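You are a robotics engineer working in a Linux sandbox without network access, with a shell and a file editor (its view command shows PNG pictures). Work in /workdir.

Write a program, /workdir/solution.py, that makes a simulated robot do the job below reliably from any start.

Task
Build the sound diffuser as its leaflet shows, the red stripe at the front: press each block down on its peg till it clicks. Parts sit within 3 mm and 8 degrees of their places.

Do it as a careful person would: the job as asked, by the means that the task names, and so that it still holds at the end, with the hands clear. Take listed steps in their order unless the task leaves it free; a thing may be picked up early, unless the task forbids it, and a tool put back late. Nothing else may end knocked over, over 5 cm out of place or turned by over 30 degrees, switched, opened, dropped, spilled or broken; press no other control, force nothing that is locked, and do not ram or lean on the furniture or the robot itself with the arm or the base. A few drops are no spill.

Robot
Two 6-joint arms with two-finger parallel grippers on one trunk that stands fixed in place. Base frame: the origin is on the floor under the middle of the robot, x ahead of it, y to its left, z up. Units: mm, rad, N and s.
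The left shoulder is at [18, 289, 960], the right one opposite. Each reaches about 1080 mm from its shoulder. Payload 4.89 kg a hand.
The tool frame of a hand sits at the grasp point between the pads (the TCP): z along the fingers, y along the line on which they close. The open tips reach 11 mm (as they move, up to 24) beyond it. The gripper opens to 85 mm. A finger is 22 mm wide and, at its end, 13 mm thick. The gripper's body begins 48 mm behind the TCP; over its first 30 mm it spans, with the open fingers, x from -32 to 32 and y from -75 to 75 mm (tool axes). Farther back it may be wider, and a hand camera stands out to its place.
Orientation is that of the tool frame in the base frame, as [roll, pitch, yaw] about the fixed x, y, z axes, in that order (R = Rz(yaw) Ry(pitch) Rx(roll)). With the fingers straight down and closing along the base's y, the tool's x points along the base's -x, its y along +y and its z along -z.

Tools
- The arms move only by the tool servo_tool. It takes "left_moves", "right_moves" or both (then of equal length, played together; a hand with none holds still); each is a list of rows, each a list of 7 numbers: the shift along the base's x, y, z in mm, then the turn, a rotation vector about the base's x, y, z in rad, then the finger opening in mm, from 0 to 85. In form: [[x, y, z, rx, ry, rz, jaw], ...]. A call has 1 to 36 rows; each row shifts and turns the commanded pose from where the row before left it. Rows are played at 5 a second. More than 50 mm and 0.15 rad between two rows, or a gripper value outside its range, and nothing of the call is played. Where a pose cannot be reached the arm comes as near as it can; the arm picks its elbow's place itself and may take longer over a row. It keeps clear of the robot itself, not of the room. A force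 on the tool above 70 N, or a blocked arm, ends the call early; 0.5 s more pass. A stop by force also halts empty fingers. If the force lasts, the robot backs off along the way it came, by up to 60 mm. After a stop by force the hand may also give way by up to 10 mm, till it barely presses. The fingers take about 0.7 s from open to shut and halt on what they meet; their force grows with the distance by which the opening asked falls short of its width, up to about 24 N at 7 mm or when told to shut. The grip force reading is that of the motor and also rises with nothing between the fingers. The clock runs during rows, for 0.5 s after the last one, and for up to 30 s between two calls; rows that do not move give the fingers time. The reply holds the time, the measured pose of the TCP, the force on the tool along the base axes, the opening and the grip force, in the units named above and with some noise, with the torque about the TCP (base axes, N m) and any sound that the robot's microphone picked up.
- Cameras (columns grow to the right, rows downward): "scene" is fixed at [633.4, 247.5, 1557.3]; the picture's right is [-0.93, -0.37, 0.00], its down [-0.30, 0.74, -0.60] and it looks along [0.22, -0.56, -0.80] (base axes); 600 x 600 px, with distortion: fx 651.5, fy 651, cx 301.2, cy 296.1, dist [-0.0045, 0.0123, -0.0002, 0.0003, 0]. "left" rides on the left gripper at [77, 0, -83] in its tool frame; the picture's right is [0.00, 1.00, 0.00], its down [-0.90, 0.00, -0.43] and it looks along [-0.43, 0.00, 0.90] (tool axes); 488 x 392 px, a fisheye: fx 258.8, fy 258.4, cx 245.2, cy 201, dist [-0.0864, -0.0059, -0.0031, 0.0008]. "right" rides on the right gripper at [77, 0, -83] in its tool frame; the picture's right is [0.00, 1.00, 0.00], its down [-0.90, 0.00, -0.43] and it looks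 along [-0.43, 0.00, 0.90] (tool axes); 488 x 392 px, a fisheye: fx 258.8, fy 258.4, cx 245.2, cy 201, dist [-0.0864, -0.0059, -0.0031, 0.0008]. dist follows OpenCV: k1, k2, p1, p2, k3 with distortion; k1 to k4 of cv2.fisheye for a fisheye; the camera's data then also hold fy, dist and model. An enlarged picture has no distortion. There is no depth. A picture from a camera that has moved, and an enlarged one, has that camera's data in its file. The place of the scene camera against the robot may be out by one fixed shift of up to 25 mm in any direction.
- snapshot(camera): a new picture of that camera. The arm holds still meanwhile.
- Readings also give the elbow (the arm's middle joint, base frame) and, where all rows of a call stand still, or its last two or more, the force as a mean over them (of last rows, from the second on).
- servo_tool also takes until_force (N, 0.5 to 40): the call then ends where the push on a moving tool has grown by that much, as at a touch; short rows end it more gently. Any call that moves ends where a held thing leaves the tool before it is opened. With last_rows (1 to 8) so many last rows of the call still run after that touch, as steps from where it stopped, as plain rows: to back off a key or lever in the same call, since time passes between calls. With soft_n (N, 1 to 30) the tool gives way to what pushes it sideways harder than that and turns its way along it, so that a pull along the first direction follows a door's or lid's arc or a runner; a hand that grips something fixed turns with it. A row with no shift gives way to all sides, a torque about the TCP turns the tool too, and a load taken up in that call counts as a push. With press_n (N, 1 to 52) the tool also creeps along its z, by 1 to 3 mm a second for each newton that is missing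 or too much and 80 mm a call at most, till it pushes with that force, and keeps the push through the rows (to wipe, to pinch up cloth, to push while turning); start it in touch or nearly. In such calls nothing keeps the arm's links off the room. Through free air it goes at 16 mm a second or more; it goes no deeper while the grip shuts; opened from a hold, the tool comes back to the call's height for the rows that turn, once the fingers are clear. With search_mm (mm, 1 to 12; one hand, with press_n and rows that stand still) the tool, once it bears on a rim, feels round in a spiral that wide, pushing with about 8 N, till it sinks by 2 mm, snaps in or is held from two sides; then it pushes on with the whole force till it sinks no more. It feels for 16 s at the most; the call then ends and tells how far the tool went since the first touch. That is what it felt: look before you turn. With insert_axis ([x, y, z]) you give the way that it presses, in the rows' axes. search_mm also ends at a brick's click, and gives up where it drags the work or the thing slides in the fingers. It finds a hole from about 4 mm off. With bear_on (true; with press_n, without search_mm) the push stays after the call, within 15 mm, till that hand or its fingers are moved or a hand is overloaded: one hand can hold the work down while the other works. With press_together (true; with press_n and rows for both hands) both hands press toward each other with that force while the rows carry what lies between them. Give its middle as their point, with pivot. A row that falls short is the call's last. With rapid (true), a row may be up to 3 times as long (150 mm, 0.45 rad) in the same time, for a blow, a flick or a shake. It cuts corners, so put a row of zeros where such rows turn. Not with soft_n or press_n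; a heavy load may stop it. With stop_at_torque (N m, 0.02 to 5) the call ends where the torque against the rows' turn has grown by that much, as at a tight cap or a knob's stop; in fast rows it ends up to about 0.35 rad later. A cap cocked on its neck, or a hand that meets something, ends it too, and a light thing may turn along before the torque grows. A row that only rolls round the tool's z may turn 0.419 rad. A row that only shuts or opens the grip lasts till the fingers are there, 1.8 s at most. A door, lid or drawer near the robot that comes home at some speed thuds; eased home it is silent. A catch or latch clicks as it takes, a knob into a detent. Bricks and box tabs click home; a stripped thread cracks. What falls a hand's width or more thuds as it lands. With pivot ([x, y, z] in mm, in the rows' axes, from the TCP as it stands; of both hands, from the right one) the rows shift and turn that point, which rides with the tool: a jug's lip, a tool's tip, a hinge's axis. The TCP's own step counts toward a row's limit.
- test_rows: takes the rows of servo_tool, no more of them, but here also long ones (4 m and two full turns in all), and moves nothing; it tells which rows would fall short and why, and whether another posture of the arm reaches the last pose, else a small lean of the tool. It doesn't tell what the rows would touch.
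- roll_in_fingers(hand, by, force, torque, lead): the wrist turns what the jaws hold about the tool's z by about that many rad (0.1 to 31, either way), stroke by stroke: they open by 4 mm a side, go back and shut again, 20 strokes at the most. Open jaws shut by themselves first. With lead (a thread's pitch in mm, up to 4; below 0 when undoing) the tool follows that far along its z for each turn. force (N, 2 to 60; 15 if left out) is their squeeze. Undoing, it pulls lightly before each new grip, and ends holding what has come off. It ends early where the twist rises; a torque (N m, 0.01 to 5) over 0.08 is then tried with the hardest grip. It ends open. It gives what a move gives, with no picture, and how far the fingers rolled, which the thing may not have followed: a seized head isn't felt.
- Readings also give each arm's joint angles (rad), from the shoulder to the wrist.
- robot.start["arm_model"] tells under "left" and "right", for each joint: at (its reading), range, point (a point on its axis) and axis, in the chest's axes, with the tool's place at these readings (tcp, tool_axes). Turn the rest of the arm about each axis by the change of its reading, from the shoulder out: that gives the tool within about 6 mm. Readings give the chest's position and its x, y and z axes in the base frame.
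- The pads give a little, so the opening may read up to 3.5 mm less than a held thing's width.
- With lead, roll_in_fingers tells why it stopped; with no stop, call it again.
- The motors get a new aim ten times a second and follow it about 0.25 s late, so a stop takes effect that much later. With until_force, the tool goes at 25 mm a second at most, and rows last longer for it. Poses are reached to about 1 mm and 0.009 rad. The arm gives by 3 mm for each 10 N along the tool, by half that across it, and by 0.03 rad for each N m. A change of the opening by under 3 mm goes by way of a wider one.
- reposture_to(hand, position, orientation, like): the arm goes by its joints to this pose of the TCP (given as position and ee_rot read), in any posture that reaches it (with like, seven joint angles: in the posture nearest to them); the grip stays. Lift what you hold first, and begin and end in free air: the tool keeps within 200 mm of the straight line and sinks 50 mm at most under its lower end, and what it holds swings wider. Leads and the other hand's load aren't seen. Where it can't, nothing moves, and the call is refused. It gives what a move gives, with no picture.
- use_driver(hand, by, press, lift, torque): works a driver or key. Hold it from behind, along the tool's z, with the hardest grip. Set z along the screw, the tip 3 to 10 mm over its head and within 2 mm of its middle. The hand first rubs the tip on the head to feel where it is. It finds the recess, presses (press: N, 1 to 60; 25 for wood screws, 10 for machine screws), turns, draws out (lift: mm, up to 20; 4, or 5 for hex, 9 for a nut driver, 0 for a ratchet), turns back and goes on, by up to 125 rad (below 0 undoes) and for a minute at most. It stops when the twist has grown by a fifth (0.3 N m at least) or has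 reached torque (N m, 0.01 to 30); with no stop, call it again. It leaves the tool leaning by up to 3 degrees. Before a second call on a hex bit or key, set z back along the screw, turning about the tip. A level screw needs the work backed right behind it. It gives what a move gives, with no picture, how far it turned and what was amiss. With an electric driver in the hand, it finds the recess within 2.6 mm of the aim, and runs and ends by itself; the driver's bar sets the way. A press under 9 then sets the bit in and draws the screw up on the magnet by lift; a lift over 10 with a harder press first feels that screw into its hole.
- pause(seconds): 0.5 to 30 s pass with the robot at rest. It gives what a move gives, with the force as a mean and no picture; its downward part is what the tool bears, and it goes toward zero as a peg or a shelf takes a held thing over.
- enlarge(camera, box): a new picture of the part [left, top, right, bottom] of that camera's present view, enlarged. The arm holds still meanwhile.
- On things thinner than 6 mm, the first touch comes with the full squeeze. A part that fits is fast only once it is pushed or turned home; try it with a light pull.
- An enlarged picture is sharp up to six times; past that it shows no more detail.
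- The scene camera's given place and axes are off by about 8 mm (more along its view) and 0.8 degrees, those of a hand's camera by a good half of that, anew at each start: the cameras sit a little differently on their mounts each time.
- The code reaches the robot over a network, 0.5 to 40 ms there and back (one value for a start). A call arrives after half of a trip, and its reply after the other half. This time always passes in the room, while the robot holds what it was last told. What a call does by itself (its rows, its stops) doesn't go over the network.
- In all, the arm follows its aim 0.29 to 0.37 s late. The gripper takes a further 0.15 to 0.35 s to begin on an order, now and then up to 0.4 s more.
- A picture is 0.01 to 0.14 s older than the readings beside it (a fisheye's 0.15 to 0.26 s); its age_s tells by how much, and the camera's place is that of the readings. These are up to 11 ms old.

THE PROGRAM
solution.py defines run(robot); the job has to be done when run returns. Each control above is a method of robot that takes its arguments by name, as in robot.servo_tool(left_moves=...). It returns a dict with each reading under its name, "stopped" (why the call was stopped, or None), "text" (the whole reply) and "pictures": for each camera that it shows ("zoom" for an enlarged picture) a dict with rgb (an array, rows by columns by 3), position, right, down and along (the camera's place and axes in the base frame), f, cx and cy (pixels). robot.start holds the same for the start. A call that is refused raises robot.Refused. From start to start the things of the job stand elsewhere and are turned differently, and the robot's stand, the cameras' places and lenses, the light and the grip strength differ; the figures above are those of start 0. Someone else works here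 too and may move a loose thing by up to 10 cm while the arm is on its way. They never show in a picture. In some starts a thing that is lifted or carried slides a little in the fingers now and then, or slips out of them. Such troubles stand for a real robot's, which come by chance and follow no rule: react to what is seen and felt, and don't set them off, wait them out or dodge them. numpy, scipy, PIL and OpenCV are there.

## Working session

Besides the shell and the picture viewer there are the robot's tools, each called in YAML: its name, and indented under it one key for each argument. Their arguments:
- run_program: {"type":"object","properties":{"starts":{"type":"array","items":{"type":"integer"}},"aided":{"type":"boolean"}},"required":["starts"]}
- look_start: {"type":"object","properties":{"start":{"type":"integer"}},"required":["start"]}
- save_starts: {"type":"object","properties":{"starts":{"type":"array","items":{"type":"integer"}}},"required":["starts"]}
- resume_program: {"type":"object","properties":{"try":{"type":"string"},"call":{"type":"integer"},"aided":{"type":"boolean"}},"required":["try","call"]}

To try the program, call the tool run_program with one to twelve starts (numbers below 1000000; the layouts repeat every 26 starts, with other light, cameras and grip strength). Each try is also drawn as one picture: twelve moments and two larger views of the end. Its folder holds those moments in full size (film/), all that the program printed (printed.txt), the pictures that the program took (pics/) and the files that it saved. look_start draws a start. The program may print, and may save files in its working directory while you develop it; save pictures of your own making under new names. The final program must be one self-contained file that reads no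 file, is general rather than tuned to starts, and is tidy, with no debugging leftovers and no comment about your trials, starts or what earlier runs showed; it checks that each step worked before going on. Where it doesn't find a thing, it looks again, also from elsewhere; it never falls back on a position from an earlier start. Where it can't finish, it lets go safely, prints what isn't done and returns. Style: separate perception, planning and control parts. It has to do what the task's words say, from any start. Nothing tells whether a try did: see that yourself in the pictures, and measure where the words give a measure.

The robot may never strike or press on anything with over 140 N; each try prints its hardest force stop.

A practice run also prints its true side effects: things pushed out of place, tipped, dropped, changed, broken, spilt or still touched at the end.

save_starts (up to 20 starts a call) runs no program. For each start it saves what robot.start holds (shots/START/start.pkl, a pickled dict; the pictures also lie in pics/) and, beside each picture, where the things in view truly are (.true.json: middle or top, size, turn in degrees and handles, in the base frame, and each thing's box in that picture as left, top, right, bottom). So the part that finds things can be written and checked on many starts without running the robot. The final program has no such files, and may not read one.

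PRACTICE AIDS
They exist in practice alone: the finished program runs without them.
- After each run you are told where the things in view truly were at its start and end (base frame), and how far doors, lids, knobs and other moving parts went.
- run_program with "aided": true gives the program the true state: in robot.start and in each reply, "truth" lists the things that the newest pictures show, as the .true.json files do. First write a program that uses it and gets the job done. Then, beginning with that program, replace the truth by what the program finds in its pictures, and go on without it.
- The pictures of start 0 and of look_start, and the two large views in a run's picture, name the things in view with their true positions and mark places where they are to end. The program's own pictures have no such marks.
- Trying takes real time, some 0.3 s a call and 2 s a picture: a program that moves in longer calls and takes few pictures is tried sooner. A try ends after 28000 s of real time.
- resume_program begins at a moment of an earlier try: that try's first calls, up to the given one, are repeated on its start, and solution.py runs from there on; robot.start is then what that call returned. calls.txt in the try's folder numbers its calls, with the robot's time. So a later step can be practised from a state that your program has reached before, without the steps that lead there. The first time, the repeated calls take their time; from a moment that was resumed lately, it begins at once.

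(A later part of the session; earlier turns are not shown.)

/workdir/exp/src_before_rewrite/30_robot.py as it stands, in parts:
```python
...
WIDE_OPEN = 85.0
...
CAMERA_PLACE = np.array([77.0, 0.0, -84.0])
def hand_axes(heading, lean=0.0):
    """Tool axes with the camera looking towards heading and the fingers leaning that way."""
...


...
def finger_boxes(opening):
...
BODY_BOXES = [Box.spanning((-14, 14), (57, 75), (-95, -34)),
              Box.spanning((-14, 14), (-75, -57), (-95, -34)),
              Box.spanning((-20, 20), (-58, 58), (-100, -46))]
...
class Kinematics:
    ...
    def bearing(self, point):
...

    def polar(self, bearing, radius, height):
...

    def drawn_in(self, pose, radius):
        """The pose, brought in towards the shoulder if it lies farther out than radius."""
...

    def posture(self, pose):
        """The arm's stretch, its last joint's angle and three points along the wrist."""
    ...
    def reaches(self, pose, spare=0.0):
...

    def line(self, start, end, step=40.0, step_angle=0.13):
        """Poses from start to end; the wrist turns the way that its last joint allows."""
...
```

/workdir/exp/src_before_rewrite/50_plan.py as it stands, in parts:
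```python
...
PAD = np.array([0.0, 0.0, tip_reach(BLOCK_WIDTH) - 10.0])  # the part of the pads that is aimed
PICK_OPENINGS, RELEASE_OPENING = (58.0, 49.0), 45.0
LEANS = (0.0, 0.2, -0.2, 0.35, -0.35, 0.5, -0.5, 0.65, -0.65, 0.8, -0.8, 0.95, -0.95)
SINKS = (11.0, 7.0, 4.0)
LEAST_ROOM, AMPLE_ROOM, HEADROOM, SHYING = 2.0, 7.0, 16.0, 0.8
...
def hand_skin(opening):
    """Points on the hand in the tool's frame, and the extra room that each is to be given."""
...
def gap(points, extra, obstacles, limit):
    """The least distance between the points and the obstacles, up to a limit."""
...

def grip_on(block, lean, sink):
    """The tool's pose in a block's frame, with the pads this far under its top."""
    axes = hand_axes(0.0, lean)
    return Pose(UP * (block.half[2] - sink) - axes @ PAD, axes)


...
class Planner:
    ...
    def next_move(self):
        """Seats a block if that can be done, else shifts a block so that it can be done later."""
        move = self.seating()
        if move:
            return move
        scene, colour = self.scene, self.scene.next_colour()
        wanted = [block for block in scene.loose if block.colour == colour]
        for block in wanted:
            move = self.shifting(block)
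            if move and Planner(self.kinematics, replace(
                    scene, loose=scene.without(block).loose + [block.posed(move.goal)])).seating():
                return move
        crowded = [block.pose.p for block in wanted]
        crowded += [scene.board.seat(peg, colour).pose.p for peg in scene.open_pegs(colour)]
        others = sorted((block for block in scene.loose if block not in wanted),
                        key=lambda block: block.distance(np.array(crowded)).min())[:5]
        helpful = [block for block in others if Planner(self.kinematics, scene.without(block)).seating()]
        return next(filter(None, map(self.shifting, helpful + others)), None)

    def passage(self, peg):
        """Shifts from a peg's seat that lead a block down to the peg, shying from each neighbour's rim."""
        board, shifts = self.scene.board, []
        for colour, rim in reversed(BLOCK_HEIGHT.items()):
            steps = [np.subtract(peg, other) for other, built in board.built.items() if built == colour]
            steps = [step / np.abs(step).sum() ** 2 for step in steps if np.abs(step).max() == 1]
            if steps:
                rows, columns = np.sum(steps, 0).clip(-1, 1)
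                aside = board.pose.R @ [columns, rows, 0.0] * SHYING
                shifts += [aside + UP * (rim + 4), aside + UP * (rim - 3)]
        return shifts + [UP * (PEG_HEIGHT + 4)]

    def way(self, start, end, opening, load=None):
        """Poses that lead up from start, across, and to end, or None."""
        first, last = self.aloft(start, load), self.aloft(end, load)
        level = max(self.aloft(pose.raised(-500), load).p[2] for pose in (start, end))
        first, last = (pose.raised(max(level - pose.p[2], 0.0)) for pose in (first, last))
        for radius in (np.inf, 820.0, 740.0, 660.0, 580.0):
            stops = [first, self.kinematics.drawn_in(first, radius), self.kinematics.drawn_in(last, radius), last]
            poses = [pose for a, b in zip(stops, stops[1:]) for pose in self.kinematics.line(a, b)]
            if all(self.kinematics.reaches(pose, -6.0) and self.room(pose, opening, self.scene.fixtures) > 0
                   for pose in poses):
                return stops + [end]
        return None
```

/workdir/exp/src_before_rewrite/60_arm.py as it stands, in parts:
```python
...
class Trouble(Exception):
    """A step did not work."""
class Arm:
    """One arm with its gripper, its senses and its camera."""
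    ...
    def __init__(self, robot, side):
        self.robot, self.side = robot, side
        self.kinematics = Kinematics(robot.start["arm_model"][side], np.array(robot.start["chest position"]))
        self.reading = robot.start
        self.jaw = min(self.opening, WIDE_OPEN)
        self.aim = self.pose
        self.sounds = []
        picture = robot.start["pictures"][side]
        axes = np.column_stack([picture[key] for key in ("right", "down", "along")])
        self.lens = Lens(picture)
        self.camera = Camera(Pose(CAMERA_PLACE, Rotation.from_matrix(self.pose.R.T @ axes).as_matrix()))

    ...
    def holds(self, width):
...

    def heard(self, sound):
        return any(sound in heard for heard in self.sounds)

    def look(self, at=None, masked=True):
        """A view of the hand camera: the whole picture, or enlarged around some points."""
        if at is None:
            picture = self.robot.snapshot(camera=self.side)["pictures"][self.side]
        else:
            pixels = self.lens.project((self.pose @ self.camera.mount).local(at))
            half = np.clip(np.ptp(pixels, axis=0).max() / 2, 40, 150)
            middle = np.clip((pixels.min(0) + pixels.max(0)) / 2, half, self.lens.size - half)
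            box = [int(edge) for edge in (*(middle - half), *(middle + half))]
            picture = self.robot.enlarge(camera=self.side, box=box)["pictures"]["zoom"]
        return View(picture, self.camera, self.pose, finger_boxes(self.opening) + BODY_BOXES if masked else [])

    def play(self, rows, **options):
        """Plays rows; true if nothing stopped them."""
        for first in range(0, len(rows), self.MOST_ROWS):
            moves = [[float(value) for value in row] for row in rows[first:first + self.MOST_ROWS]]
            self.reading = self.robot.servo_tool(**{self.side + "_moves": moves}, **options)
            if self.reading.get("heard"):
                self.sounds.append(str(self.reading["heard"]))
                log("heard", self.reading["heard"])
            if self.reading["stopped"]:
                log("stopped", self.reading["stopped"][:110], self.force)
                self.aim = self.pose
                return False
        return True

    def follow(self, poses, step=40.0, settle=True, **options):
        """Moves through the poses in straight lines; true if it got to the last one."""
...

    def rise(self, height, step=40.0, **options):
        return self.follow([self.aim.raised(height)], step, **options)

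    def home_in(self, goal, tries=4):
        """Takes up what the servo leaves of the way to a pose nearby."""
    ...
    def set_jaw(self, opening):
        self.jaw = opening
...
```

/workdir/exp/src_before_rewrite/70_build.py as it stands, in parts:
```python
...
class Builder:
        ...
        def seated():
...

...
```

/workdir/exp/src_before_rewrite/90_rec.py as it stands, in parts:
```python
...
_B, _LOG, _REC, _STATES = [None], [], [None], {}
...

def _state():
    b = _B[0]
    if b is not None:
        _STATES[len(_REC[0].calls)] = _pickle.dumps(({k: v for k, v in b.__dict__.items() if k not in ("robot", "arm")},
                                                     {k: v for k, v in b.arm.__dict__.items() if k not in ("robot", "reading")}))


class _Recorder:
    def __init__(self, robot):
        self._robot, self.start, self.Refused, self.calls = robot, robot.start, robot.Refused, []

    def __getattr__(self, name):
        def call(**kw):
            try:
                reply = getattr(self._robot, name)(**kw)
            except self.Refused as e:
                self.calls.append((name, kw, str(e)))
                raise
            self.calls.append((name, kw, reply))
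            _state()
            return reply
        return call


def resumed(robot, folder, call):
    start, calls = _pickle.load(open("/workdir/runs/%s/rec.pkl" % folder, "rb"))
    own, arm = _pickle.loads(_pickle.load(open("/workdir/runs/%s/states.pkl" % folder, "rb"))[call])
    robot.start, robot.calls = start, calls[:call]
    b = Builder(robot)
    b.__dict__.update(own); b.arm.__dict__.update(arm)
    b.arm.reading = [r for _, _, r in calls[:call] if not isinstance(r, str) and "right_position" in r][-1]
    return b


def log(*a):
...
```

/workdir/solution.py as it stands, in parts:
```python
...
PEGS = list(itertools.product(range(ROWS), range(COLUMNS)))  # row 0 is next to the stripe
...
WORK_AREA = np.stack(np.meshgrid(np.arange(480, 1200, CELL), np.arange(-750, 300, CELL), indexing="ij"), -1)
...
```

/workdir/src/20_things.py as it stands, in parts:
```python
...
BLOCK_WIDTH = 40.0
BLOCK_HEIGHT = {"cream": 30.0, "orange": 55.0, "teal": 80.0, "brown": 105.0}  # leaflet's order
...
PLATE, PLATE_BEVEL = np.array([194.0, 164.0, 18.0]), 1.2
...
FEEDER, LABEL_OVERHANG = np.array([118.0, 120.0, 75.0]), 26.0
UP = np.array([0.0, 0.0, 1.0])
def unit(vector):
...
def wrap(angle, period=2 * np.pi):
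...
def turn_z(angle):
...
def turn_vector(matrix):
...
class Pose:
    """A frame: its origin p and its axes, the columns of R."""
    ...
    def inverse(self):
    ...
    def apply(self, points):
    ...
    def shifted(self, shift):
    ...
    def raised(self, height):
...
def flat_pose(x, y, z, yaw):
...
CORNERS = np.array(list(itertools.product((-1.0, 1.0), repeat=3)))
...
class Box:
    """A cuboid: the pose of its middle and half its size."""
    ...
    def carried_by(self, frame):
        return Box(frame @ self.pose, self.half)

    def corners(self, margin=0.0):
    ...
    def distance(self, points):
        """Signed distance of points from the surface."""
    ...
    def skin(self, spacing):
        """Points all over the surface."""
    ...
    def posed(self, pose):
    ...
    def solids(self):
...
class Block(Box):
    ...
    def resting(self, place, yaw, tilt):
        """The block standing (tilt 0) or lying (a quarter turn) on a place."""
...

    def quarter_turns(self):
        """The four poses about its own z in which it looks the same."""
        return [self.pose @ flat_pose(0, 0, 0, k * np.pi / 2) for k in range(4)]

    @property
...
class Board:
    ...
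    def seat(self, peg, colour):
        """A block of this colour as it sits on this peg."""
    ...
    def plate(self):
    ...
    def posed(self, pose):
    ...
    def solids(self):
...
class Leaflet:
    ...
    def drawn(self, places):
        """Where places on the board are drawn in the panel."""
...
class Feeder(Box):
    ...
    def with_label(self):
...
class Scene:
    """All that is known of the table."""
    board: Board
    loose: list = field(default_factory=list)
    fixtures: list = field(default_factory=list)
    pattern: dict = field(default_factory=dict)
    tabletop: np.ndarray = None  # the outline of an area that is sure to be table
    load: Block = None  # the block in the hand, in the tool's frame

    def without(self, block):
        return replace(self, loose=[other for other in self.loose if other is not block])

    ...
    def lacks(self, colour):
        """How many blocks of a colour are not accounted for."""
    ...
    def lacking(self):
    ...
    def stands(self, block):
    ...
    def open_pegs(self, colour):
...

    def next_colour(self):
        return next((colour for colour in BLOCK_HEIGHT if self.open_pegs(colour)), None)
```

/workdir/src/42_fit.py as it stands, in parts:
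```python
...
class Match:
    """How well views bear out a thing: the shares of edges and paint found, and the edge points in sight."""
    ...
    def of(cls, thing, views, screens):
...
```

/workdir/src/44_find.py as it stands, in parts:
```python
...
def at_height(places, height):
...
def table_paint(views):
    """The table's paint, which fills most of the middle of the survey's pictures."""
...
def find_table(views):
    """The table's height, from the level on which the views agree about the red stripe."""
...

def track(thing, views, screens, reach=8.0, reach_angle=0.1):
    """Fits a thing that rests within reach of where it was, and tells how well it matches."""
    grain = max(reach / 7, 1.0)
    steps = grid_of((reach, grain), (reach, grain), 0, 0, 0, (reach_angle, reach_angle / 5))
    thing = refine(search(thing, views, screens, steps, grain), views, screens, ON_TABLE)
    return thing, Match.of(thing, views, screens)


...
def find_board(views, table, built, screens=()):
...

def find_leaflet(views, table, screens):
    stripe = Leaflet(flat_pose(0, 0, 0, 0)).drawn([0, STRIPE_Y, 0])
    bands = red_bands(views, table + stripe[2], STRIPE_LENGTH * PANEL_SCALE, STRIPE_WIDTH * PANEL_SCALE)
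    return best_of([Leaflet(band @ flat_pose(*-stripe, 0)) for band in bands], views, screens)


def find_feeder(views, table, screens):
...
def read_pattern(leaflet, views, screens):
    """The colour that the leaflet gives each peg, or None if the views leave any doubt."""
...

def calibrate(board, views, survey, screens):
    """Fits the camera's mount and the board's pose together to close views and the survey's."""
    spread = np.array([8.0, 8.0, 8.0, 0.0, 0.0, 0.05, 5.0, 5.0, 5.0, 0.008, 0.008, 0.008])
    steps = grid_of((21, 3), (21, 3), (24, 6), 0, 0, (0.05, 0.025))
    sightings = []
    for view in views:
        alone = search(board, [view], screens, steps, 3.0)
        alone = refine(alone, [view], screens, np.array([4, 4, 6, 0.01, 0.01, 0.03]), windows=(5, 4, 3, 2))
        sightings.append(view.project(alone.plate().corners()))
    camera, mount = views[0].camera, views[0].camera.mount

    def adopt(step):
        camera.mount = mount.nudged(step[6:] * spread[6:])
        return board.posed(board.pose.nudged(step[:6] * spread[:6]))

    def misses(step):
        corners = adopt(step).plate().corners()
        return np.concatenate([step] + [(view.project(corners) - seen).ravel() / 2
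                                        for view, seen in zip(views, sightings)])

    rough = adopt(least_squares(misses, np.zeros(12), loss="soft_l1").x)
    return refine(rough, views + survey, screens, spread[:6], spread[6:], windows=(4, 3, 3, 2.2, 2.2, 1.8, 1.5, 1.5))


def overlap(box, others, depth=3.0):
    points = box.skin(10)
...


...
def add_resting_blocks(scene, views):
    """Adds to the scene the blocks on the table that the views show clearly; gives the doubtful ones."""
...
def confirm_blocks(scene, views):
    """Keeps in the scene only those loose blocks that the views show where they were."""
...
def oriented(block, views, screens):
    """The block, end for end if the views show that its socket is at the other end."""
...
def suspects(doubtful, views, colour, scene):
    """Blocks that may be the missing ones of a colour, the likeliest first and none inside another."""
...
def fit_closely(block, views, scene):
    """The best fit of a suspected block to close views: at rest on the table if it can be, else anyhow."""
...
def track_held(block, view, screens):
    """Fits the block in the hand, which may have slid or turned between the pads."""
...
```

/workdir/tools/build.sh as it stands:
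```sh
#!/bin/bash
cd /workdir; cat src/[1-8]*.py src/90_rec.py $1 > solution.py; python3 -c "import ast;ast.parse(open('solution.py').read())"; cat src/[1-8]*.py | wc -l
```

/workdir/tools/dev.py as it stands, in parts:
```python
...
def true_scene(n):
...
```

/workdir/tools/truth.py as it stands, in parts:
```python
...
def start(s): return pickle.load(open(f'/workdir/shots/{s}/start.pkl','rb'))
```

```bash
cd /workdir && python3 - <<'EOF'
P='src/50_plan.py'
s=open(P).read()
a,b=s.index('def grip_on'),s.index('    def passage')
s=s[:a]+'''def grip_on(block, lean, sink, short=0.0):
    """The tool's pose in a block's frame, with the pads this far under its top and short of its axis."""
    axes = hand_axes(0.0, lean)
    return Pose(UP * (block.half[2] - sink) - axes @ (PAD + UP * short), axes)


def top_grips(block):
    """Merit and pose of the grips by which a standing block can be seated."""
    return [(0.12 * sink - 1.4 * abs(lean), grip_on(block, lean, sink)) for lean in LEANS for sink in SINKS]


def all_grips(block):
    """Merit and pose of grips from every side, at either end of a block and at its middle."""
    middle = block.half[2]
    return [(-0.1 * short - 0.01 * abs(sink - middle), grip_on(block, lean, sink, short))
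            for short in (0.0, 11.0) for sink in (middle, SINKS[0], 2 * middle - SINKS[0])
            for lean in np.arange(32) * np.pi / 16]


def backed_off(tool, distance=40.0):
    """The pose from which the hand comes down to this one, staying in the plane of its pads."""
    closing = tool.R[:, 1]
    return tool.shifted(distance * unit(UP - closing * closing[2]))


def best(options):
    """Of tuples that begin with a merit or None, the one with the highest merit."""
    return max((option for option in options if option[0] is not None), key=lambda option: option[0], default=None)


@dataclass
class Move:
    """One block's way: how it is held, the poses in which it is left and taken, and its peg if it is seated."""
    grip: Pose
    goal: Pose
    peg: tuple = None
    block: Block = None
    start: Pose = None
    opening: float = None


class Planner:
    """Chooses moves and ways that the arm can reach without touching anything."""

    def __init__(self, kinematics, scene):
        self.kinematics, self.scene = kinematics, scene

    def supposing(self, block, goal=None):
        """A planner for the scene with a block taken away, or moved to a goal."""
        rest = self.scene.without(block)
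        return Planner(self.kinematics, replace(rest, loose=rest.loose + ([block.posed(goal)] if goal else [])))

    def room(self, tool, opening, obstacles):
        """How much room the hand and the wrist have at this pose."""
        points, extra = hand_skin(opening)
        points = np.vstack([tool.apply(points), self.kinematics.posture(tool)[2]])
        extra = np.append(extra, [self.kinematics.LINK_RADIUS] * 3)
        over_table = (points[:, 2] - extra).min() - self.scene.board.table
        return gap(points, extra, obstacles, min(over_table, AMPLE_ROOM))

    def aloft(self, tool):
        """The pose above this one at which the hand, and its load, clear every block."""
        scene = self.scene
        tops = [box.top for box in scene.blocks()] + [scene.board.table + FEEDER[2]]
        points = np.vstack([hand_skin(BLOCK_WIDTH)[0]] + ([scene.load.corners()] if scene.load else []))
        return tool.raised(max(max(tops) + HEADROOM - tool.apply(points)[:, 2].min(), 0.0))

    def merit(self, tool, opening, obstacles):
        """How good a pose is to work in; None if the arm cannot come down to it freely."""
        if tool.R[2, 2] > -0.5 or not all(self.kinematics.reaches(tool.raised(h), 6.0) for h in (0, 135)):
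            return None
        distances = (0.0,) if abs(tool.R[2, 1]) < 0.05 else (0.0, 20.0, 40.0)
        room = min(self.room(backed_off(tool, distance), opening, obstacles) for distance in distances)
        roll, tilt = abs(self.kinematics.posture(tool)[1]), np.arccos(max(tool.R[2, 2], -1.0) * -1)
        return None if room < LEAST_ROOM else -12.0 / room - 0.1 * roll - 0.5 * tilt ** 2

    def best_pick(self, blocks, grip):
        """Merit, block, pose and opening of the best way to take one of the blocks with this grip."""
        obstacles = self.scene.obstacles()
        return best((self.merit(pose @ grip, opening, obstacles), block, pose, opening)
                    for block in blocks for pose in block.graspable_turns() for opening in PICK_OPENINGS)

    def best_drop(self, goals, grip):
        """Merit, pose and peg of the best way to leave a block that is held with this grip."""
        obstacles = self.scene.obstacles()
        found = [(self.merit(pose @ grip, RELEASE_OPENING, obstacles), bonus, pose, peg)
                 for bonus, block, peg in goals for pose in block.graspable_turns()]
        return best((merit + bonus, pose, peg) for merit, bonus, pose, peg in found if merit is not None)

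    def best_move(self, blocks, grips, goals):
        """The best move of one of the blocks, with one of the grips, to one of the goals; or None."""
        move, record, perfect = None, -np.inf, -12.0 / AMPLE_ROOM
        for bonus, grip in grips:
            pick = self.best_pick(blocks, grip) if bonus + 2 * perfect > record else None
            if pick and bonus + pick[0] + perfect > record:
                drop = self.supposing(pick[1]).best_drop(goals, grip)
                if drop and bonus + pick[0] + drop[0] > record:
                    move, record = Move(grip, *drop[1:], *pick[1:]), bonus + pick[0] + drop[0]
        return move

    def free_spots(self):
        """Places on the table within easy reach, the roomiest first."""
        scene = self.scene
        places = [place for place in WORK_AREA[::4, ::4].reshape(-1, 2)
                  if cv2.pointPolygonTest(scene.tabletop, tuple(place), True) > 15]
        points = at_height(np.array(places), scene.board.table + 10)
        room = np.min([box.distance(points) - 0.15 * (box.top - scene.board.table) for box in scene.solids()], 0)
        far = np.linalg.norm((points - self.kinematics.base)[:, :2], axis=1) - 0.85 * self.kinematics.length
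        spots = []
        for index in np.argsort(0.1 * np.maximum(far, 0) - np.minimum(room, 110)):
            if room[index] > 35 and all(np.linalg.norm(points[index] - spot) > 60 for spot in spots):
                spots.append(points[index])
        return [spot - UP * 10 for spot in spots[:5]]

    def rests(self, block, spots, tilt):
        """Goals for a block on the spots: standing, or lying with its top towards the robot."""
        obstacles = self.scene.without(block).obstacles()
        goals = [(-0.3 * rank, block.resting(spot, self.kinematics.bearing(spot) + np.pi + yaw, tilt), None)
                 for rank, spot in enumerate(spots) for yaw in ((0.0, 0.8, -0.8) if tilt else (0.0, 0.8))]
        return [goal for goal in goals if gap(goal[1].skin(20), 0.0, obstacles, 20.0) > 8]

    def seating(self):
        """A move that seats a block of the colour that is due, or None."""
        colour = self.scene.next_colour()
        blocks = [block for block in self.scene.loose if block.colour == colour and block.upright]
        goals = [(0.0, self.scene.board.seat(peg, colour), peg) for peg in self.scene.open_pegs(colour)]
        return self.best_move(blocks, top_grips(blocks[0]), goals) if blocks else None

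    def shifting(self, block):
        """A move that stands the block on a free spot, else lays it there ready to be stood up; or None."""
        spots = self.free_spots()
        if block.upright:
            return self.best_move([block], top_grips(block), self.rests(block, spots, 0.0))
        spots = self.supposing(block).free_spots()
        move = self.best_move([block], all_grips(block), self.rests(block, spots, 0.0))
        laid = [goal for goal in self.rests(block, spots, np.pi / 2) if np.linalg.norm(goal[1].pose.p - block.pose.p) > 20
                or goal[1].pose.R[:, 2] @ block.pose.R[:, 2] < 0.5]
        return move or self.best_move([block], all_grips(block), laid)

    def unloading(self):
        """A move that leaves the block in the hand on a free spot, or None."""
        load, spots = self.scene.load, self.free_spots()
        drops = (self.best_drop(self.rests(load, spots, tilt), load.pose.inverse()) for tilt in (0.0, np.pi / 2))
        return next((Move(load.pose.inverse(), *drop[1:]) for drop in drops if drop), None)

    def direct_move(self):
        """A move that rights a fallen block or else seats one, or None."""
        fallen = [block for block in self.scene.loose if not self.scene.stands(block)]
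        return next(filter(None, map(self.shifting, fallen)), None) or self.seating()

    def next_move(self):
        """A direct move if there is one, else one that shifts a block to make way for it."""
        if self.scene.load:
            return self.unloading()
        scene, colour, move = self.scene, self.scene.next_colour(), self.direct_move()
        wanted = [block for block in scene.loose if block.colour == colour]
        if move or not wanted:
            return move
        for block in wanted:
            move = self.shifting(block)
            if move and self.supposing(block, move.goal).seating():
                return move
        crowded = [block.pose.p for block in wanted]
        crowded += [scene.board.seat(peg, colour).pose.p for peg in scene.open_pegs(colour)]
        others = sorted((block for block in scene.loose if block not in wanted),
                        key=lambda block: block.distance(np.array(crowded)).min())[:5]
        helpful = [block for block in others if self.supposing(block).direct_move()]
        return next(filter(None, map(self.shifting, helpful + others)), None)

'''+s[b:]
a=s.index('    def way(')
s=s[:a]+'''    def way(self, start, end, opening):
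        """Poses that lead up from start, across, and to end, or None."""
        scene = self.scene
        level = max(self.aloft(pose.raised(-500)).p[2] for pose in (start, end))
        first, last = (pose.raised(max(level - pose.p[2], 0.0)) for pose in (start, end))

        def free(pose):
            return (self.kinematics.reaches(pose, -6.0) and self.room(pose, opening, scene.fixtures) > 0
                    and not (scene.load and overlap(scene.load.carried_by(pose), scene.fixtures, -5.0)))

        for radius in (np.inf, 820.0, 740.0, 660.0, 580.0):
            stops = [first, self.kinematics.drawn_in(first, radius), self.kinematics.drawn_in(last, radius), last]
            if all(free(pose) for a, b in zip(stops, stops[1:]) for pose in self.kinematics.line(a, b)):
                return stops + [end]
        return None


'''
s=s.replace("np.arccos(max(tool.R[2, 2], -1.0) * -1)","np.arccos(min(-tool.R[2, 2], 1.0))")
open(P,'w').write(s)
T='src/20_things.py'
s=open(T).read()
s=s.replace('''    def quarter_turns(self):
        """The four poses about its own z in which it looks the same."""
        return [self.pose @ flat_pose(0, 0, 0, k * np.pi / 2) for k in range(4)]
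''','''    def graspable_turns(self):
        """Of the four poses about its own z in which it looks the same, those whose y is not steep."""
        poses = [self.pose @ flat_pose(0, 0, 0, k * np.pi / 2) for k in range(4)]
        return [pose for pose in poses if abs(pose.R[2, 1]) < 0.75]
''')
s=s.replace('''        return Box(frame @ self.pose, self.half)
''','''        return self.posed(frame @ self.pose)
''')
open(T,'w').write(s)
EOF
cat > exp/t15.py <<'EOF'
exec(open('/workdir/tools/dev.py').read())
def describe(m):
    tilt=lambda p:np.degrees(np.arccos(-(p@m.grip).R[2,2]))
    return '%s %s R22 %.1f -> %s R22 %.1f peg %s tilts %.0f %.0f open %.0f'%(m.block.colour,m.start.p.round(),m.start.R[2,2],m.goal.p.round(),m.goal.R[2,2],m.peg,tilt(m.start),tilt(m.goal),m.opening)
def play(kin,sc,until_standing=True,verbose=True):
    for k in range(30):
        if not sc.next_colour() or (until_standing and all(sc.stands(b) for b in sc.loose)): return k
        t0=time.time(); m=Planner(kin,sc).next_move()
        if m is None: return None
        if verbose: print('    ',describe(m),'%.0fs'%(time.time()-t0))
        sc.loose=sc.without(m.block).loose
        if m.peg: sc.board.built[m.peg]=m.block.colour
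        else: sc.loose.append(m.block.posed(m.goal))
if __name__=='__main__':
  for f in sorted(glob.glob('exp/scene_[%s]_*.pkl'%sys.argv[1])):
    sc=pickle.load(open(f,'rb')); kin=sc.kin
    if all(sc.stands(b) for b in sc.loose): continue
    print(f); print('  ->',play(kin,sc))
EOF
(python3 exp/t15.py 135 > /tmp/a.txt 2>&1 &); python3 exp/t15.py 689; sleep 5; cat /tmp/a.txt
```

```text
exp/scene_6_114.pkl
     teal [1025. -370.  779.] R22 -0.5 -> [ 948. -162.  762.] R22 0.0 peg None tilts 40 11 open 58 1s
     teal [ 948. -162.  762.] R22 0.0 -> [ 948. -162.  782.] R22 1.0 peg None tilts 34 56 open 58 1s
  -> 2
exp/scene_6_145.pkl
     orange [ 740. -480.  762.] R22 -0.0 -> [ 732. -462.  762.] R22 0.0 peg None tilts 0 0 open 58 4s
     teal [1025. -370.  778.] R22 -0.5 -> [ 948. -162.  762.] R22 0.0 peg None tilts 40 11 open 58 1s
     orange [ 732. -462.  762.] R22 0.0 -> [ 732. -462.  769.] R22 1.0 peg None tilts 34 56 open 58 3s
     teal [ 948. -162.  762.] R22 0.0 -> [ 948. -162.  782.] R22 1.0 peg None tilts 34 56 open 58 1s
  -> 4
exp/scene_8_114.pkl
     teal [ 793. -437.  760.] R22 -0.0 -> [ 744. -426.  780.] R22 1.0 peg None tilts 34 56 open 58 4s
     cream [ 698. -156.  755.] R22 1.0 -> [ 797. -353.  773.] R22 1.0 peg (2, 1) tilts 0 0 open 58 16s
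     orange [ 678. -460.  767.] R22 -1.0 -> [ 672. -150.  760.] R22 0.0 peg None tilts 56 34 open 58 8s
     orange [ 672. -150.  760.] R22 0.0 -> [ 672. -150.  767.] R22 1.0 peg None tilts 34 56 open 58 5s
     cream [ 724. -490.  755.] R22 1.0 -> [ 760. -309.  773.] R22 1.0 peg (1, 2) tilts nan 0 open 58 5s
     cream [687. -51. 755.] R22 1.0 -> [ 845. -275.  773.] R22 1.0 peg (0, 0) tilts 46 46 open 58 3s
     orange [ 672. -150.  767.] R22 1.0 -> [ 715. -346.  785.] R22 1.0 peg (2, 3) tilts 0 0 open 58 1s
     orange [ 774. -169.  767.] R22 1.0 -> [ 763. -268.  785.] R22 1.0 peg (0, 2) tilts nan 0 open 58 1s
     orange [ 775. -546.  767.] R22 1.0 -> [ 841. -316.  785.] R22 1.0 peg (1, 0) tilts nan 0 open 58 1s
     teal [761. -57. 780.] R22 1.0 -> [ 804. -271.  798.] R22 1.0 peg (0, 1) tilts 0 0 open 58 1s
     teal [ 744. -426.  780.] R22 1.0 -> [ 719. -305.  798.] R22 1.0 peg (1, 3) tilts 0 0 open 58 1s
     teal [ 891. -162.  780.] R22 1.0 -> [ 838. -357.  798.] R22 1.0 peg (2, 0) tilts nan 0 open 58 1s
     brown [ 919. -509.  792.] R22 1.0 -> [ 756. -349.  810.] R22 1.0 peg (2, 2) tilts 0 0 open 58 1s
     brown [ 972. -416.  760.] R22 0.0 -> [ 708. -498.  760.] R22 0.0 peg None tilts 0 0 open 58 1s
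     brown [ 708. -498.  760.] R22 0.0 -> [ 708. -498.  792.] R22 1.0 peg None tilts 34 56 open 58 3s
  -> 15
exp/scene_8_52.pkl
     teal [ 793. -437.  760.] R22 -0.0 -> [ 780. -438.  760.] R22 0.0 peg None tilts 11 11 open 58 4s
     cream [ 720. -487.  755.] R22 1.0 -> [ 797. -353.  773.] R22 1.0 peg (2, 1) tilts nan 0 open 58 12s
     teal [ 780. -438.  760.] R22 0.0 -> [ 756. -450.  780.] R22 1.0 peg None tilts 34 56 open 58 1s
  -> 3
exp/scene_8_83.pkl
     teal [ 793. -437.  760.] R22 -0.0 -> [ 780. -438.  760.] R22 0.0 peg None tilts 11 11 open 58 4s
     orange [ 679. -460.  767.] R22 -1.0 -> [ 660. -438.  760.] R22 0.0 peg None tilts 56 34 open 58 9s
     teal [ 780. -438.  760.] R22 0.0 -> [ 780. -438.  780.] R22 1.0 peg None tilts 34 56 open 58 1s
     orange [ 660. -438.  760.] R22 0.0 -> [ 660. -438.  767.] R22 1.0 peg None tilts 34 56 open 58 3s
  -> 4
exp/scene_9_113.pkl
     brown [ 716. -414.  761.] R22 0.0 -> [ 756. -474.  793.] R22 1.0 peg None tilts 45 45 open 58 3s
     teal [ 764. -360.  761.] R22 0.0 -> [ 696. -390.  761.] R22 0.0 peg None tilts 0 0 open 58 3s
     orange [ 670. -195.  787.] R22 0.0 -> [ 876. -462.  768.] R22 1.0 peg None tilts 54 45 open 58 4s
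     teal [ 696. -390.  761.] R22 0.0 -> [ 696. -390.  781.] R22 1.0 peg None tilts 34 56 open 58 3s
  -> 4
exp/scene_9_52.pkl
     orange [ 670. -195.  787.] R22 -0.0 -> [ 744. -474.  768.] R22 1.0 peg None tilts 55 45 open 58 5s
  -> 1
exp/scene_9_83.pkl
     brown [ 718. -412.  761.] R22 -0.0 -> [ 744. -474.  793.] R22 1.0 peg None tilts 34 56 open 58 2s
     orange [ 671. -195.  788.] R22 -0.0 -> [ 696. -390.  768.] R22 1.0 peg None tilts 55 45 open 58 5s
  -> 2
/workdir/exp/t15.py:3: RuntimeWarning: invalid value encountered in arccos
  tilt=lambda p:np.degrees(np.arccos(-(p@m.grip).R[2,2]))/workdir/exp/t15.py:3: RuntimeWarning: invalid value encountered in arccos
  tilt=lambda p:np.degrees(np.arccos(-(p@m.grip).R[2,2]))
```

```bash
cd /workdir && cat /tmp/a.txt | grep -v "^     " | tr '\n' ' '; python3 - <<'EOF'
def sub(path, old, new):
    s=open(path).read(); assert s.count(old)==1,(path,old,s.count(old)); open(path,'w').write(s.replace(old,new))
T='src/20_things.py'
sub(T,'''    board: Board
    loose: list''','''    board: Board = None
    loose: list''')
sub(T,'''    def next_colour(self):''','''    def peg_under(self, block):
        """The peg that a loose block has slid onto, if it is one of its own."""
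        for peg in self.open_pegs(block.colour):
            off = block.pose.p - self.board.seat(peg, block.colour).pose.p
            if block.upright and np.linalg.norm(off[:2]) < 3 and off[2] < 9:
                return peg
        return None

    def next_colour(self):''')
P='src/50_plan.py'
sub(P,"+ [scene.board.table + FEEDER[2]]","+ [scene.board.table + max(BLOCK_HEIGHT.values())]")
sub(P,'''        colour = self.scene.next_colour()
        blocks = [block for block in self.scene.loose if block.colour == colour and block.upright]
        goals = [(0.0, self.scene.board.seat(peg, colour), peg) for peg in self.scene.open_pegs(colour)]
''','''        scene, colour = self.scene, self.scene.next_colour()
        blocks = [block for block in scene.loose if block.colour == colour and block.upright]
        goals = [(0.0, scene.board.seat(peg, colour), peg) for peg in scene.open_pegs(colour)]
        goals = [goal for goal in goals if not overlap(goal[1], scene.loose, -2.0)]
''')
sub(P,'''    def passage(self, peg):''','''    def over(self, block):
        """A pose from which the shut fingertips can press down on a block, or None."""
        for lean in LEANS:
            pick = self.best_pick([block], grip_on(block, lean, -25.0))
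            if pick:
                return pick[2] @ grip_on(block, lean, -25.0)
        return None

    def viewpoint(self, point, turned, lean, distance):
        """A pose within reach from which the camera sees a point from about this side and distance."""
        bearing = self.kinematics.bearing(point)
        axes = hand_axes(bearing + turned, lean)
        pose = self.aloft(Pose(point - axes @ (unit(np.array([-0.22, 0.0, 1.0])) * distance + CAMERA_PLACE), axes))
        nearer = [pose.shifted(-shift * turn_z(bearing)[:, 0]) for shift in range(0, 300, 10)]
        return next(filter(self.kinematics.reaches, nearer), pose)

    def passage(self, peg):''')
A='src/60_arm.py'
sub(A,'''    def look(self, at=None, masked=True):
        """A view of the hand camera: the whole picture, or enlarged around some points."""''','''    def look(self, mask, at=None):
        """A view of the hand camera: the whole picture, or enlarged around some points."""''')
sub(A,"finger_boxes(self.opening) + BODY_BOXES if masked else [])","mask)")
sub(A,'''            self.reading = self.robot.servo_tool(**{self.side + "_moves": moves}, **options)
''','''            try:
                self.reading = self.robot.servo_tool(**{self.side + "_moves": moves}, **options)
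            except self.robot.Refused as refusal:
                self.aim = self.pose
                raise Trouble(f"a move was refused ({refusal})") from refusal
''')
sub(A,'''    def rise(self, height, step=40.0, **options):
        return self.follow([self.aim.raised(height)], step, **options)

''','')
EOF
cat > src/65_scout.py <<'EOF'
class Pilot:
    """Takes the hand where it is to go, and notices when its load is lost."""

    def __init__(self, arm, planner):
        self.arm, self.planner, self.scene = arm, planner, planner.scene

    @property
    def held(self):
        return self.scene.load.carried_by(self.arm.pose)

    def move(self, poses, step=40.0, **options):
        """Moves straight through the poses; true if nothing stopped the hand."""
        free = self.arm.follow(poses, step, **options)
        if self.scene.load and not self.arm.holds(BLOCK_WIDTH):
            self.scene.load = None
            raise Trouble("a block slipped out of the fingers")
        return free

    def rise(self, height, step=40.0, **options):
        return self.move([self.arm.aim.raised(height)], step, **options)

    def get_clear(self):
        """Draws the hand up from among the blocks."""
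        self.move([backed_off(self.arm.aim, 25.0)], 8.0, settle=False)
        self.move([self.planner.aloft(self.arm.aim)], settle=False)

    def try_to_go(self, pose):
        """Goes to a pose over the top of everything; false if there is no way."""
        way = self.planner.way(self.arm.aim, pose, self.arm.jaw) if self.scene.board else [pose]
        if way and not self.move(way):
            raise Trouble("the arm was stopped on its way")
        return bool(way)

    def go(self, pose):
        if not self.try_to_go(pose):
            raise Trouble("there is no free way for the arm")


# A survey's station is a bearing and radius from the shoulder, and the hand's turn and lean.
SURVEYS = [[(bearing, 720, 0.0, 0.0) for bearing in (-0.1, 0.21, 0.52)]
           + [(bearing, 870, 0.0, 0.35) for bearing in (0.52, 0.21, -0.1)],
           [(bearing, 760, 1.2, 0.0) for bearing in (-0.25, 0.05, 0.35)]
           + [(bearing, 760, -1.2, 0.0) for bearing in (0.7, 0.4, 0.1)]]
SURVEY_HEIGHT = 1000.0
# A close look's station is the hand's turn and lean, and the camera's distance.
ROUND_BOARD = [(0.0, 0.6, 330), (1.2, 0.0, 280), (0.0, 0.0, 280), (-1.2, 0.0, 280)]
ROUND_BLOCK = [(1.8, 0.3, 240), (0.0, 0.45, 250), (-1.8, 0.3, 240)]
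BEFORE_LEAFLET = [(0.3, 0.6, 330), (-0.3, 0.6, 330)]


class Scout:
    """Looks about with the hand camera and keeps the scene up to date."""

    def __init__(self, pilot):
        self.pilot, self.arm, self.planner, self.scene = pilot, pilot.arm, pilot.planner, pilot.scene
        self.surveys = itertools.cycle(SURVEYS)

    def look(self, at=None):
        load = [self.scene.load] if self.scene.load else []
        return self.arm.look(finger_boxes(self.arm.opening) + BODY_BOXES + load, at)

    def survey(self, stations):
        if not self.scene.load:
            self.arm.jaw = WIDE_OPEN
        poses = [Pose(self.arm.kinematics.polar(bearing, radius, SURVEY_HEIGHT), hand_axes(bearing + turned, lean))
                 for bearing, radius, turned, lean in stations]
        views = [self.look() for pose in poses if self.pilot.try_to_go(pose)]
        if not views:
            raise Trouble("there is no place to look from")
        return views

    def look_round(self, points, stations):
        """Enlarged views of the points, from those of the stations that the hand can get to."""
        poses = [self.planner.viewpoint(points.mean(0), *station) for station in stations]
        return [self.look(points) for pose in poses if self.pilot.try_to_go(pose)]

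    def explore(self):
        """Finds everything for the first time and reads the leaflet.  Each call looks from other places."""
        scene = self.scene
        views = self.survey(next(self.surveys))
        self.arm.camera.table_paint = table_paint(views)
        self.measure_board(views)
        table, screens = scene.board.table, scene.board.solids()
        leaflet, feeder = find_leaflet(views, table, screens), find_feeder(views, table, screens)
        if not leaflet:
            raise Trouble("the leaflet is not to be seen")
        scene.fixtures = leaflet.solids() + ([feeder.with_label()] if feeder else [])
        self.take_stock(views)
        resting = scene.loose + [scene.board.plate()] + ([feeder] if feeder else [])
        scene.tabletop = cv2.convexHull(np.vstack([box.corners()[:, :2] for box in resting]).astype(np.float32))
        panel = leaflet.drawn(CORNERS * PLATE * [0.6, 0.6, 0.0])
        scene.pattern = (read_pattern(leaflet, views, scene.loose)
                         or read_pattern(leaflet, self.look_round(panel, BEFORE_LEAFLET), scene.loose))
        log("found", len(scene.loose), feeder and feeder.pose.p, leaflet.pose.p, scene.pattern == PATTERN)
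        if not scene.pattern:
            raise Trouble("the leaflet cannot be read")

    def measure_board(self, views):
        """Finds the board, and fits the camera's mount to close views of it."""
        scene, camera, mount = self.scene, self.arm.camera, self.arm.camera.mount
        scene.board = find_board(views, find_table(views), {})
        close = self.look_round(scene.board.plate().corners(12), ROUND_BOARD) if scene.board else []
        board = calibrate(scene.board, close, views) if len(close) > 2 else None
        log("board", board and (board.pose.p, np.degrees(board.pose.yaw), camera.mount.p, Match.of(board, close, [])))
        if not board or not Match.of(board, close, []).sure:
            camera.mount = mount
            raise Trouble("the board is not to be seen")
        scene.board = board

    def take_stock(self, views=None):
        """Finds out where the board and the blocks are now, with a second survey if one is not enough."""
        scene, views = self.scene, views or self.survey(SURVEYS[0])
        board = relocate_board(scene, views) or relocate_board(scene, self.survey(SURVEYS[1]))
        if not board:
            raise Trouble("the board is not to be seen")
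        scene.board = board
        confirm_blocks(scene, views)
        self.find_blocks(views)
        if scene.lacking():
            more = self.survey(SURVEYS[1])
            self.find_blocks(more)
            views = views + more
        for index, block in enumerate(scene.loose):
            close = [] if block.upright else self.look_round(block.corners(15), ROUND_BLOCK)
            scene.loose[index] = oriented(block, views + close, scene.without(block).solids())
        log("stock", len(scene.loose), len(scene.board.built), scene.board.pose.p,
            [(b.colour, b.pose.p, b.pose.R[:, 2]) for b in scene.loose if not scene.stands(b)])

    def find_blocks(self, views):
        """Adds the blocks that the scene lacks, with a closer look at each doubtful one."""
        scene = self.scene
        doubtful = add_resting_blocks(scene, views)
        for colour in scene.lacking():
            for suspect in suspects(doubtful, views, colour, scene)[:4]:
                close = self.look_round(suspect.corners(25), ROUND_BLOCK)
                if close:
                    block, match = fit_closely(suspect, close, scene)
                    log("  close", block.colour, block.pose.p, "%.2f" % block.pose.R[2, 2], len(close), match)
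                    if match.sure and not overlap(block, scene.solids(), 5.0):
                        scene.loose.append(block)
                if not scene.lacks(colour):
                    break

    def check_block(self, block, pose):
        """Measures a block from just above it, and makes sure that the others are where they were."""
        view, rest = self.look(), self.scene.without(block)
        block, match = track(block.posed(pose), [view], rest.solids())
        log("take", block.colour, block.pose.p, block.pose.p - pose.p, match)
        if match.edges < 0.55 or match.paint < 0.4:
            raise Trouble("a block is not where it was")
        self.check_others(rest.loose, view)
        return block

    def check_others(self, blocks, view):
        log("  others", sorted((m for m in (Match.of(b, [view], self.scene.without(b).solids()) for b in blocks) if m.sight > 40), key=lambda m: m.edges)[:2])
        if any(Match.of(block, [view], self.scene.without(block).solids()).refuted for block in blocks):
            raise Trouble("a block has been moved")

    def check_board(self, reach):
        """Measures the board from just above it."""
        scene, view = self.scene, self.look()
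        board, match = track(scene.board, [view], scene.loose, reach, reach / 100)
        log("  board", board.pose.p - scene.board.pose.p, "%.1f" % (wrap(board.pose.yaw - scene.board.pose.yaw) * 1e3), match)
        if match.edges < 0.55:
            raise Trouble("the board is not where it was")
        scene.board = board
        self.check_others(scene.loose, view)

    def check_load(self):
        """Measures how the block sits in the fingers, if it shows well enough."""
        held = self.pilot.held
        found, match = track_held(held, self.arm.look([], held.corners(7)), self.scene.solids())
        change = held.pose.inverse() @ found.pose
        log("  held", change.p, turn_vector(change.R) * 1e3, match)
        if match.sight >= 30:
            if match.edges < 0.6:
                raise Trouble("a block does not sit in the fingers as it should")
            self.scene.load = found.carried_by(self.arm.pose.inverse())

    def check_work(self):
        """Makes sure that every block that was seated shows on its peg."""
        scene = self.scene
        self.arm.jaw = WIDE_OPEN
        views = self.look_round(scene.board.plate().corners(40), ROUND_BOARD[1:])
        board, match = track(scene.board, views, scene.fixtures) if views else (None, None)
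        if not board or not match.sure:
            raise Trouble("the board is not where it was")
        scene.board = board
        log("work", match, [Match.of(board.seat(peg, colour), views, board.solids()) for peg, colour in board.built.items()])
        for peg, colour in list(board.built.items()):
            if Match.of(board.seat(peg, colour), views, board.solids()).refuted:
                log("REFUTED", peg)


EOF
cat > src/70_build.py <<'EOF'
LEFT_HAND_AWAY = Pose(np.array([430.0, 400.0, 1080.0]), hand_axes(0.0))
GUARD_FORCE, PRESS_FORCE, FIRM_FORCE = 8.0, 13.0, 21.0
MOST_STEPS, MOST_TROUBLES = 60, 12


class Builder:
    """Does the job step by step, and checks each step."""

    def __init__(self, robot):
        self.robot, self.arm, self.scene = robot, Arm(robot, "right"), Scene()
        self.planner = Planner(self.arm.kinematics, self.scene)
        self.pilot = Pilot(self.arm, self.planner)
        self.scout = Scout(self.pilot)
        self.in_doubt = False  # whether things may have moved since they were last seen

    def take(self, move):
        """Grips a loose block."""
        arm, scene = self.arm, self.scene
        arm.jaw = move.opening
        self.pilot.go(self.planner.aloft(backed_off(move.start @ move.grip)))
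        block = self.scout.check_block(move.block, move.start)
        log("  move tilt %.2f" % np.arccos(min(1, -(move.start @ move.grip).R[2, 2])), move.opening, move.peg or (move.goal.p, move.goal.R[2, 2]))
        self.grip(block.pose @ move.grip)
        scene.loose = scene.without(move.block).loose
        scene.load = block.carried_by(arm.pose.inverse())
        self.scout.check_load()

    def grip(self, tool):
        """Comes down to a pose from above it and closes the fingers on the block that is there."""
        arm, entry, opening = self.arm, backed_off(tool), self.arm.jaw
        arm.home_in(entry.raised(self.height_over(entry)), 1)
        lowered = arm.aim.raised(-self.height_over(entry))
        if not self.pilot.move([lowered, lowered.shifted(tool.p - entry.p)], 5.0, until_force=GUARD_FORCE):
            raise Trouble("the hand met something on its way down to a block")
        arm.home_in(tool, 2)
        arm.set_jaw(0.0)
        if not arm.holds(BLOCK_WIDTH):
            arm.set_jaw(opening)
            raise Trouble("the fingers did not close on a block")

    def height_over(self, tool):
        return self.arm.pose.p[2] - tool.p[2]

    def seat(self, move):
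        """Carries the block to its peg, clicks it on and lets go."""
        scene, on_board = self.scene, self.scene.board.pose.inverse() @ move.goal

        def seated():
            return scene.board.pose @ on_board @ scene.load.pose.inverse()

        self.pilot.go(self.planner.aloft(seated()))
        self.measure(8.0)
        for _ in range(4):
            above = seated().raised(self.planner.passage(move.peg)[0][2] + 4)
            level = max(self.arm.aim.p[2], above.p[2])
            self.make_sure_of_room(seated())
            if not self.pilot.move([pose.raised(level - pose.p[2]) for pose in (self.arm.aim, above)] + [above], 10.0):
                raise Trouble("the hand met something over the board")
            self.measure(5.0)
            self.make_sure_of_room(seated())
            if self.thread(seated(), self.planner.passage(move.peg)) and self.click(seated()):
                scene.board.built[move.peg], scene.load = scene.load.colour, None
                return self.pilot.get_clear()
        raise Trouble("a block does not click onto its peg")

    def measure(self, reach):
        self.scout.check_load()
        self.scout.check_board(reach)

    def make_sure_of_room(self, tool):
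        room = self.planner.room(tool, RELEASE_OPENING, self.scene.obstacles())
        if room < 0.3 or not self.arm.kinematics.reaches(tool, -6.0):
            raise Trouble("the block has shifted too far in the fingers")

    def thread(self, seated, passage):
        """Lowers the block between its neighbours and onto its peg; true if it went on."""
        arm, pilot = self.arm, self.pilot
        arm.home_in(seated.shifted(passage[0]))
        poses = [arm.aim.shifted(shift - passage[0]) for shift in passage[1:]]
        if poses and not pilot.move(poses, 3.0, until_force=PRESS_FORCE):
            log("  rim", arm.pose.p - seated.p, arm.force)
            return False
        for _ in range(3):
            free = pilot.rise(5.0 - self.height_over(seated), 1.2, until_force=PRESS_FORCE)
            log("  peg", free, arm.pose.p - seated.p, turn_vector(arm.pose.R @ seated.R.T) * 1e3, arm.force)
            if self.height_over(seated) < 8.0:
                return True
            if not free:
                break
            pilot.move([arm.aim.raised(7.0), arm.aim.shifted(arm.force * [0.25, 0.25, 0.0] + UP * 7.0)], 5.0)
        return False

    def click(self, seated):
        """Presses the block down till it clicks and opens the fingers; true if it stays fast."""
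        arm = self.arm
        for force in (PRESS_FORCE, FIRM_FORCE):
            if not arm.fastened:
                self.pilot.rise(-0.5 * force - self.height_over(seated), 1.2, until_force=force)
                log("  press", arm.pose.p - seated.p, arm.force)
        if self.unclaimed_click():
            self.pilot.rise(-1.2, settle=False)
            arm.set_jaw(RELEASE_OPENING)
            if self.unclaimed_click():
                return True
            arm.set_jaw(0.0)
        return False
EOF
```

```text
/workdir/exp/t15.py:3: RuntimeWarning: invalid value encountered in arccos   tilt=lambda p:np.degrees(np.arccos(-(p@m.grip).R[2,2])) exp/scene_1_113.pkl   -> 4 exp/scene_1_51.pkl   -> 2 exp/scene_1_82.pkl   -> 3 exp/scene_3_127.pkl   -> 3 exp/scene_3_158.pkl   -> 3 exp/scene_3_96.pkl   -> 2 exp/scene_5_160.pkl   -> 4 exp/scene_5_191.pkl   -> 6 
```

```bash
cd /workdir && python3 - <<'EOF'
def sub(path, old, new):
    s=open(path).read(); assert s.count(old)==1,(path,old,s.count(old)); open(path,'w').write(s.replace(old,new))
B='src/70_build.py'
s=open(B).read()
a=s.index('    def click(self, seated)')
s=s[:a]+'''    def click(self, seated):
        """Presses the block down till it clicks and opens the fingers; true if it stays fast."""
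        arm = self.arm
        for force in (PRESS_FORCE, FIRM_FORCE):
            if not arm.clicked:
                self.pilot.rise(-0.5 * force - self.height_over(seated), 1.2, until_force=force)
                log("  press", arm.pose.p - seated.p, arm.force)
        if arm.clicked:
            self.pilot.rise(-1.2, settle=False)
            arm.set_jaw(RELEASE_OPENING)
            if not arm.clicked:
                arm.set_jaw(0.0)
        return arm.clicked

    def set_down(self, move):
        """Carries the block to a place on the table and leaves it there."""
        pilot, scene = self.pilot, self.scene
        pilot.go(self.planner.aloft(move.goal @ scene.load.pose.inverse()))
        try:
            self.scout.check_load()
        except Trouble as trouble:
            print(f"Setting it down by feel: {trouble}.")
        self.scout.check_others(scene.loose, self.scout.look())
        tool = move.goal @ scene.load.pose.inverse()
        pilot.move([tool.raised(self.height_over(tool)), tool.raised(6.0)], 5.0, until_force=GUARD_FORCE)
        scene.loose.append(scene.load.posed(move.goal))
        self.leave(16.0)

    def leave(self, depth):
        """Lowers the load till it rests on something, and lets go."""
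        self.in_doubt = True
        self.pilot.rise(-depth, 1.2, settle=False, until_force=3.0)
        log("  left", self.arm.pose.p, self.arm.force)
        self.arm.set_jaw(RELEASE_OPENING)
        self.scene.load = None
        self.pilot.get_clear()

    def press_on(self, block):
        """Presses on a block with the shut fingertips; true if that made it click."""
        tool = self.planner.over(block)
        if not tool:
            return False
        self.arm.jaw = 0.0
        self.pilot.go(tool)
        self.arm.sounds = ""
        self.pilot.rise(-30.0, 1.5, until_force=FIRM_FORCE)
        log("  pushed", self.arm.pose.p - tool.p, self.arm.force)
        self.pilot.get_clear()
        return self.arm.clicked

    def review(self):
        """Looks at everything anew, and presses home a block that has slid onto its own peg."""
        scene = self.scene
        self.scout.take_stock()
        for block in [] if scene.load else scene.loose:
            peg = scene.peg_under(block)
            if peg and (self.press_on(block) or self.arm.fastenings > len(scene.board.built)):
                scene.board.built[peg], scene.loose = block.colour, scene.without(block).loose

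    def step(self):
        """Does the next thing that is to be done; false if there is nothing, or nothing that can be done."""
        scene = self.scene
        if not scene.pattern:
            self.scout.explore()
            self.in_doubt = False
        elif self.in_doubt:
            self.review()
            self.in_doubt = False
        if not scene.next_colour():
            self.scout.check_work()
            return False
        move = self.planner.next_move()
        if not move:
            raise Trouble(f"no {scene.next_colour()} block can be brought to its peg")
        if not scene.load:
            self.take(move)
        if move.peg:
            self.seat(move)
        else:
            self.set_down(move)
        return True

    def build(self):
        Arm(self.robot, "left").follow([LEFT_HAND_AWAY], settle=False)
        troubles = []
        for _ in range(MOST_STEPS):
            try:
                if troubles and self.in_doubt and self.scene.board:
                    self.pilot.get_clear()
                if not self.step():
                    break
            except Trouble as trouble:
                print(f"Looking again: {trouble}.")
                log("TROUBLE", trouble)
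                self.in_doubt = True
                troubles.append(trouble)
                if len(troubles) >= MOST_TROUBLES:
                    break
        print("built", len(self.scene.board.built), self.arm.fastenings)


def run(robot):
    Builder(robot).build()
'''
s=s.replace('''            self.make_sure_of_room(seated())
            if self.thread(''','''            self.make_sure_of_room(seated())
            self.arm.sounds = ""
            if self.thread(''')
open(B,'w').write(s)
A='src/60_arm.py'
sub(A,'''        self.sounds = []
''','''        self.sounds = ""  # what was heard since this was last emptied
        self.fastenings = 0  # how often a block was heard to click on, less how often one popped off
''')
sub(A,'''    def heard(self, sound):
        return any(sound in heard for heard in self.sounds)
''','''    @property
    def clicked(self):
        """Whether a block was heard to click on, and not to pop off again."""
        return self.sounds.rfind("snap") > self.sounds.rfind("pop")
''')
sub(A,'''            if self.reading.get("heard"):
                self.sounds.append(str(self.reading["heard"]))
                log("heard", self.reading["heard"])
''','''            heard = str(self.reading.get("heard") or "")
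            self.sounds += heard
            self.fastenings += heard.count("snap") - heard.count("pop")
            log("heard", heard) if heard else 0
''')
F='src/44_find.py'
sub(F,'''def find_leaflet(''','''def relocate_board(scene, views):
    """The scene's board as the views show it, where it was or elsewhere; or None."""
    screens = scene.fixtures + scene.loose
    board, match = track(scene.board, views, screens)
    log("  relocate", match)
    return board if match.sure else find_board(views, scene.board.table, scene.board.built, scene.fixtures)


def find_leaflet(''')
sub(F,'def calibrate(board, views, survey, screens):','def calibrate(board, views, survey):')
s=open(F).read()
a,b=s.index('def calibrate'),s.index('def overlap')
s=s[:a]+s[a:b].replace(', screens,',', [],')+s[b:]
open(F,'w').write(s)
R='src/90_rec.py'
s=open(R).read()
a,b=s.index('def _state()'),s.index('class _Recorder')
s=s[:a]+'''PATTERN = dict(zip(PEGS, [{'c': 'cream', 't': 'teal', 'o': 'orange', 'b': 'brown'}[c] for c in 'ctobobcttcbo']))


def _state():
    b = _B[0]
    if b is not None:
        _STATES[len(_REC[0].calls)] = _pickle.dumps(({"scene": b.scene, "in_doubt": b.in_doubt},
                                                     {k: v for k, v in b.arm.__dict__.items() if k not in ("robot", "reading")}))


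'''+s[b:]
s=s.replace('''    b.__dict__.update(own); b.arm.__dict__.update(arm)
''','''    b.scene.__dict__.update(own["scene"].__dict__); b.in_doubt = own["in_doubt"]; b.arm.__dict__.update(arm)
''')
open(R,'w').write(s)
EOF
tools/build.sh; python3 -m pyflakes solution.py 2>&1 | head; python3 - <<'EOF'
exec(open('/workdir/tools/dev.py').read())
kin,sc=true_scene(0)
for st in SURVEYS:
    print([kin.reaches(Pose(kin.polar(b,r,SURVEY_HEIGHT),hand_axes(b+t,l))) for b,r,t,l in st])
EOF
```

```text
1768
python3.13: No module named pyflakes
[np.True_, np.True_, np.True_, np.True_, np.True_, np.True_]
[np.True_, np.True_, np.True_, np.True_, np.True_, np.True_]
```

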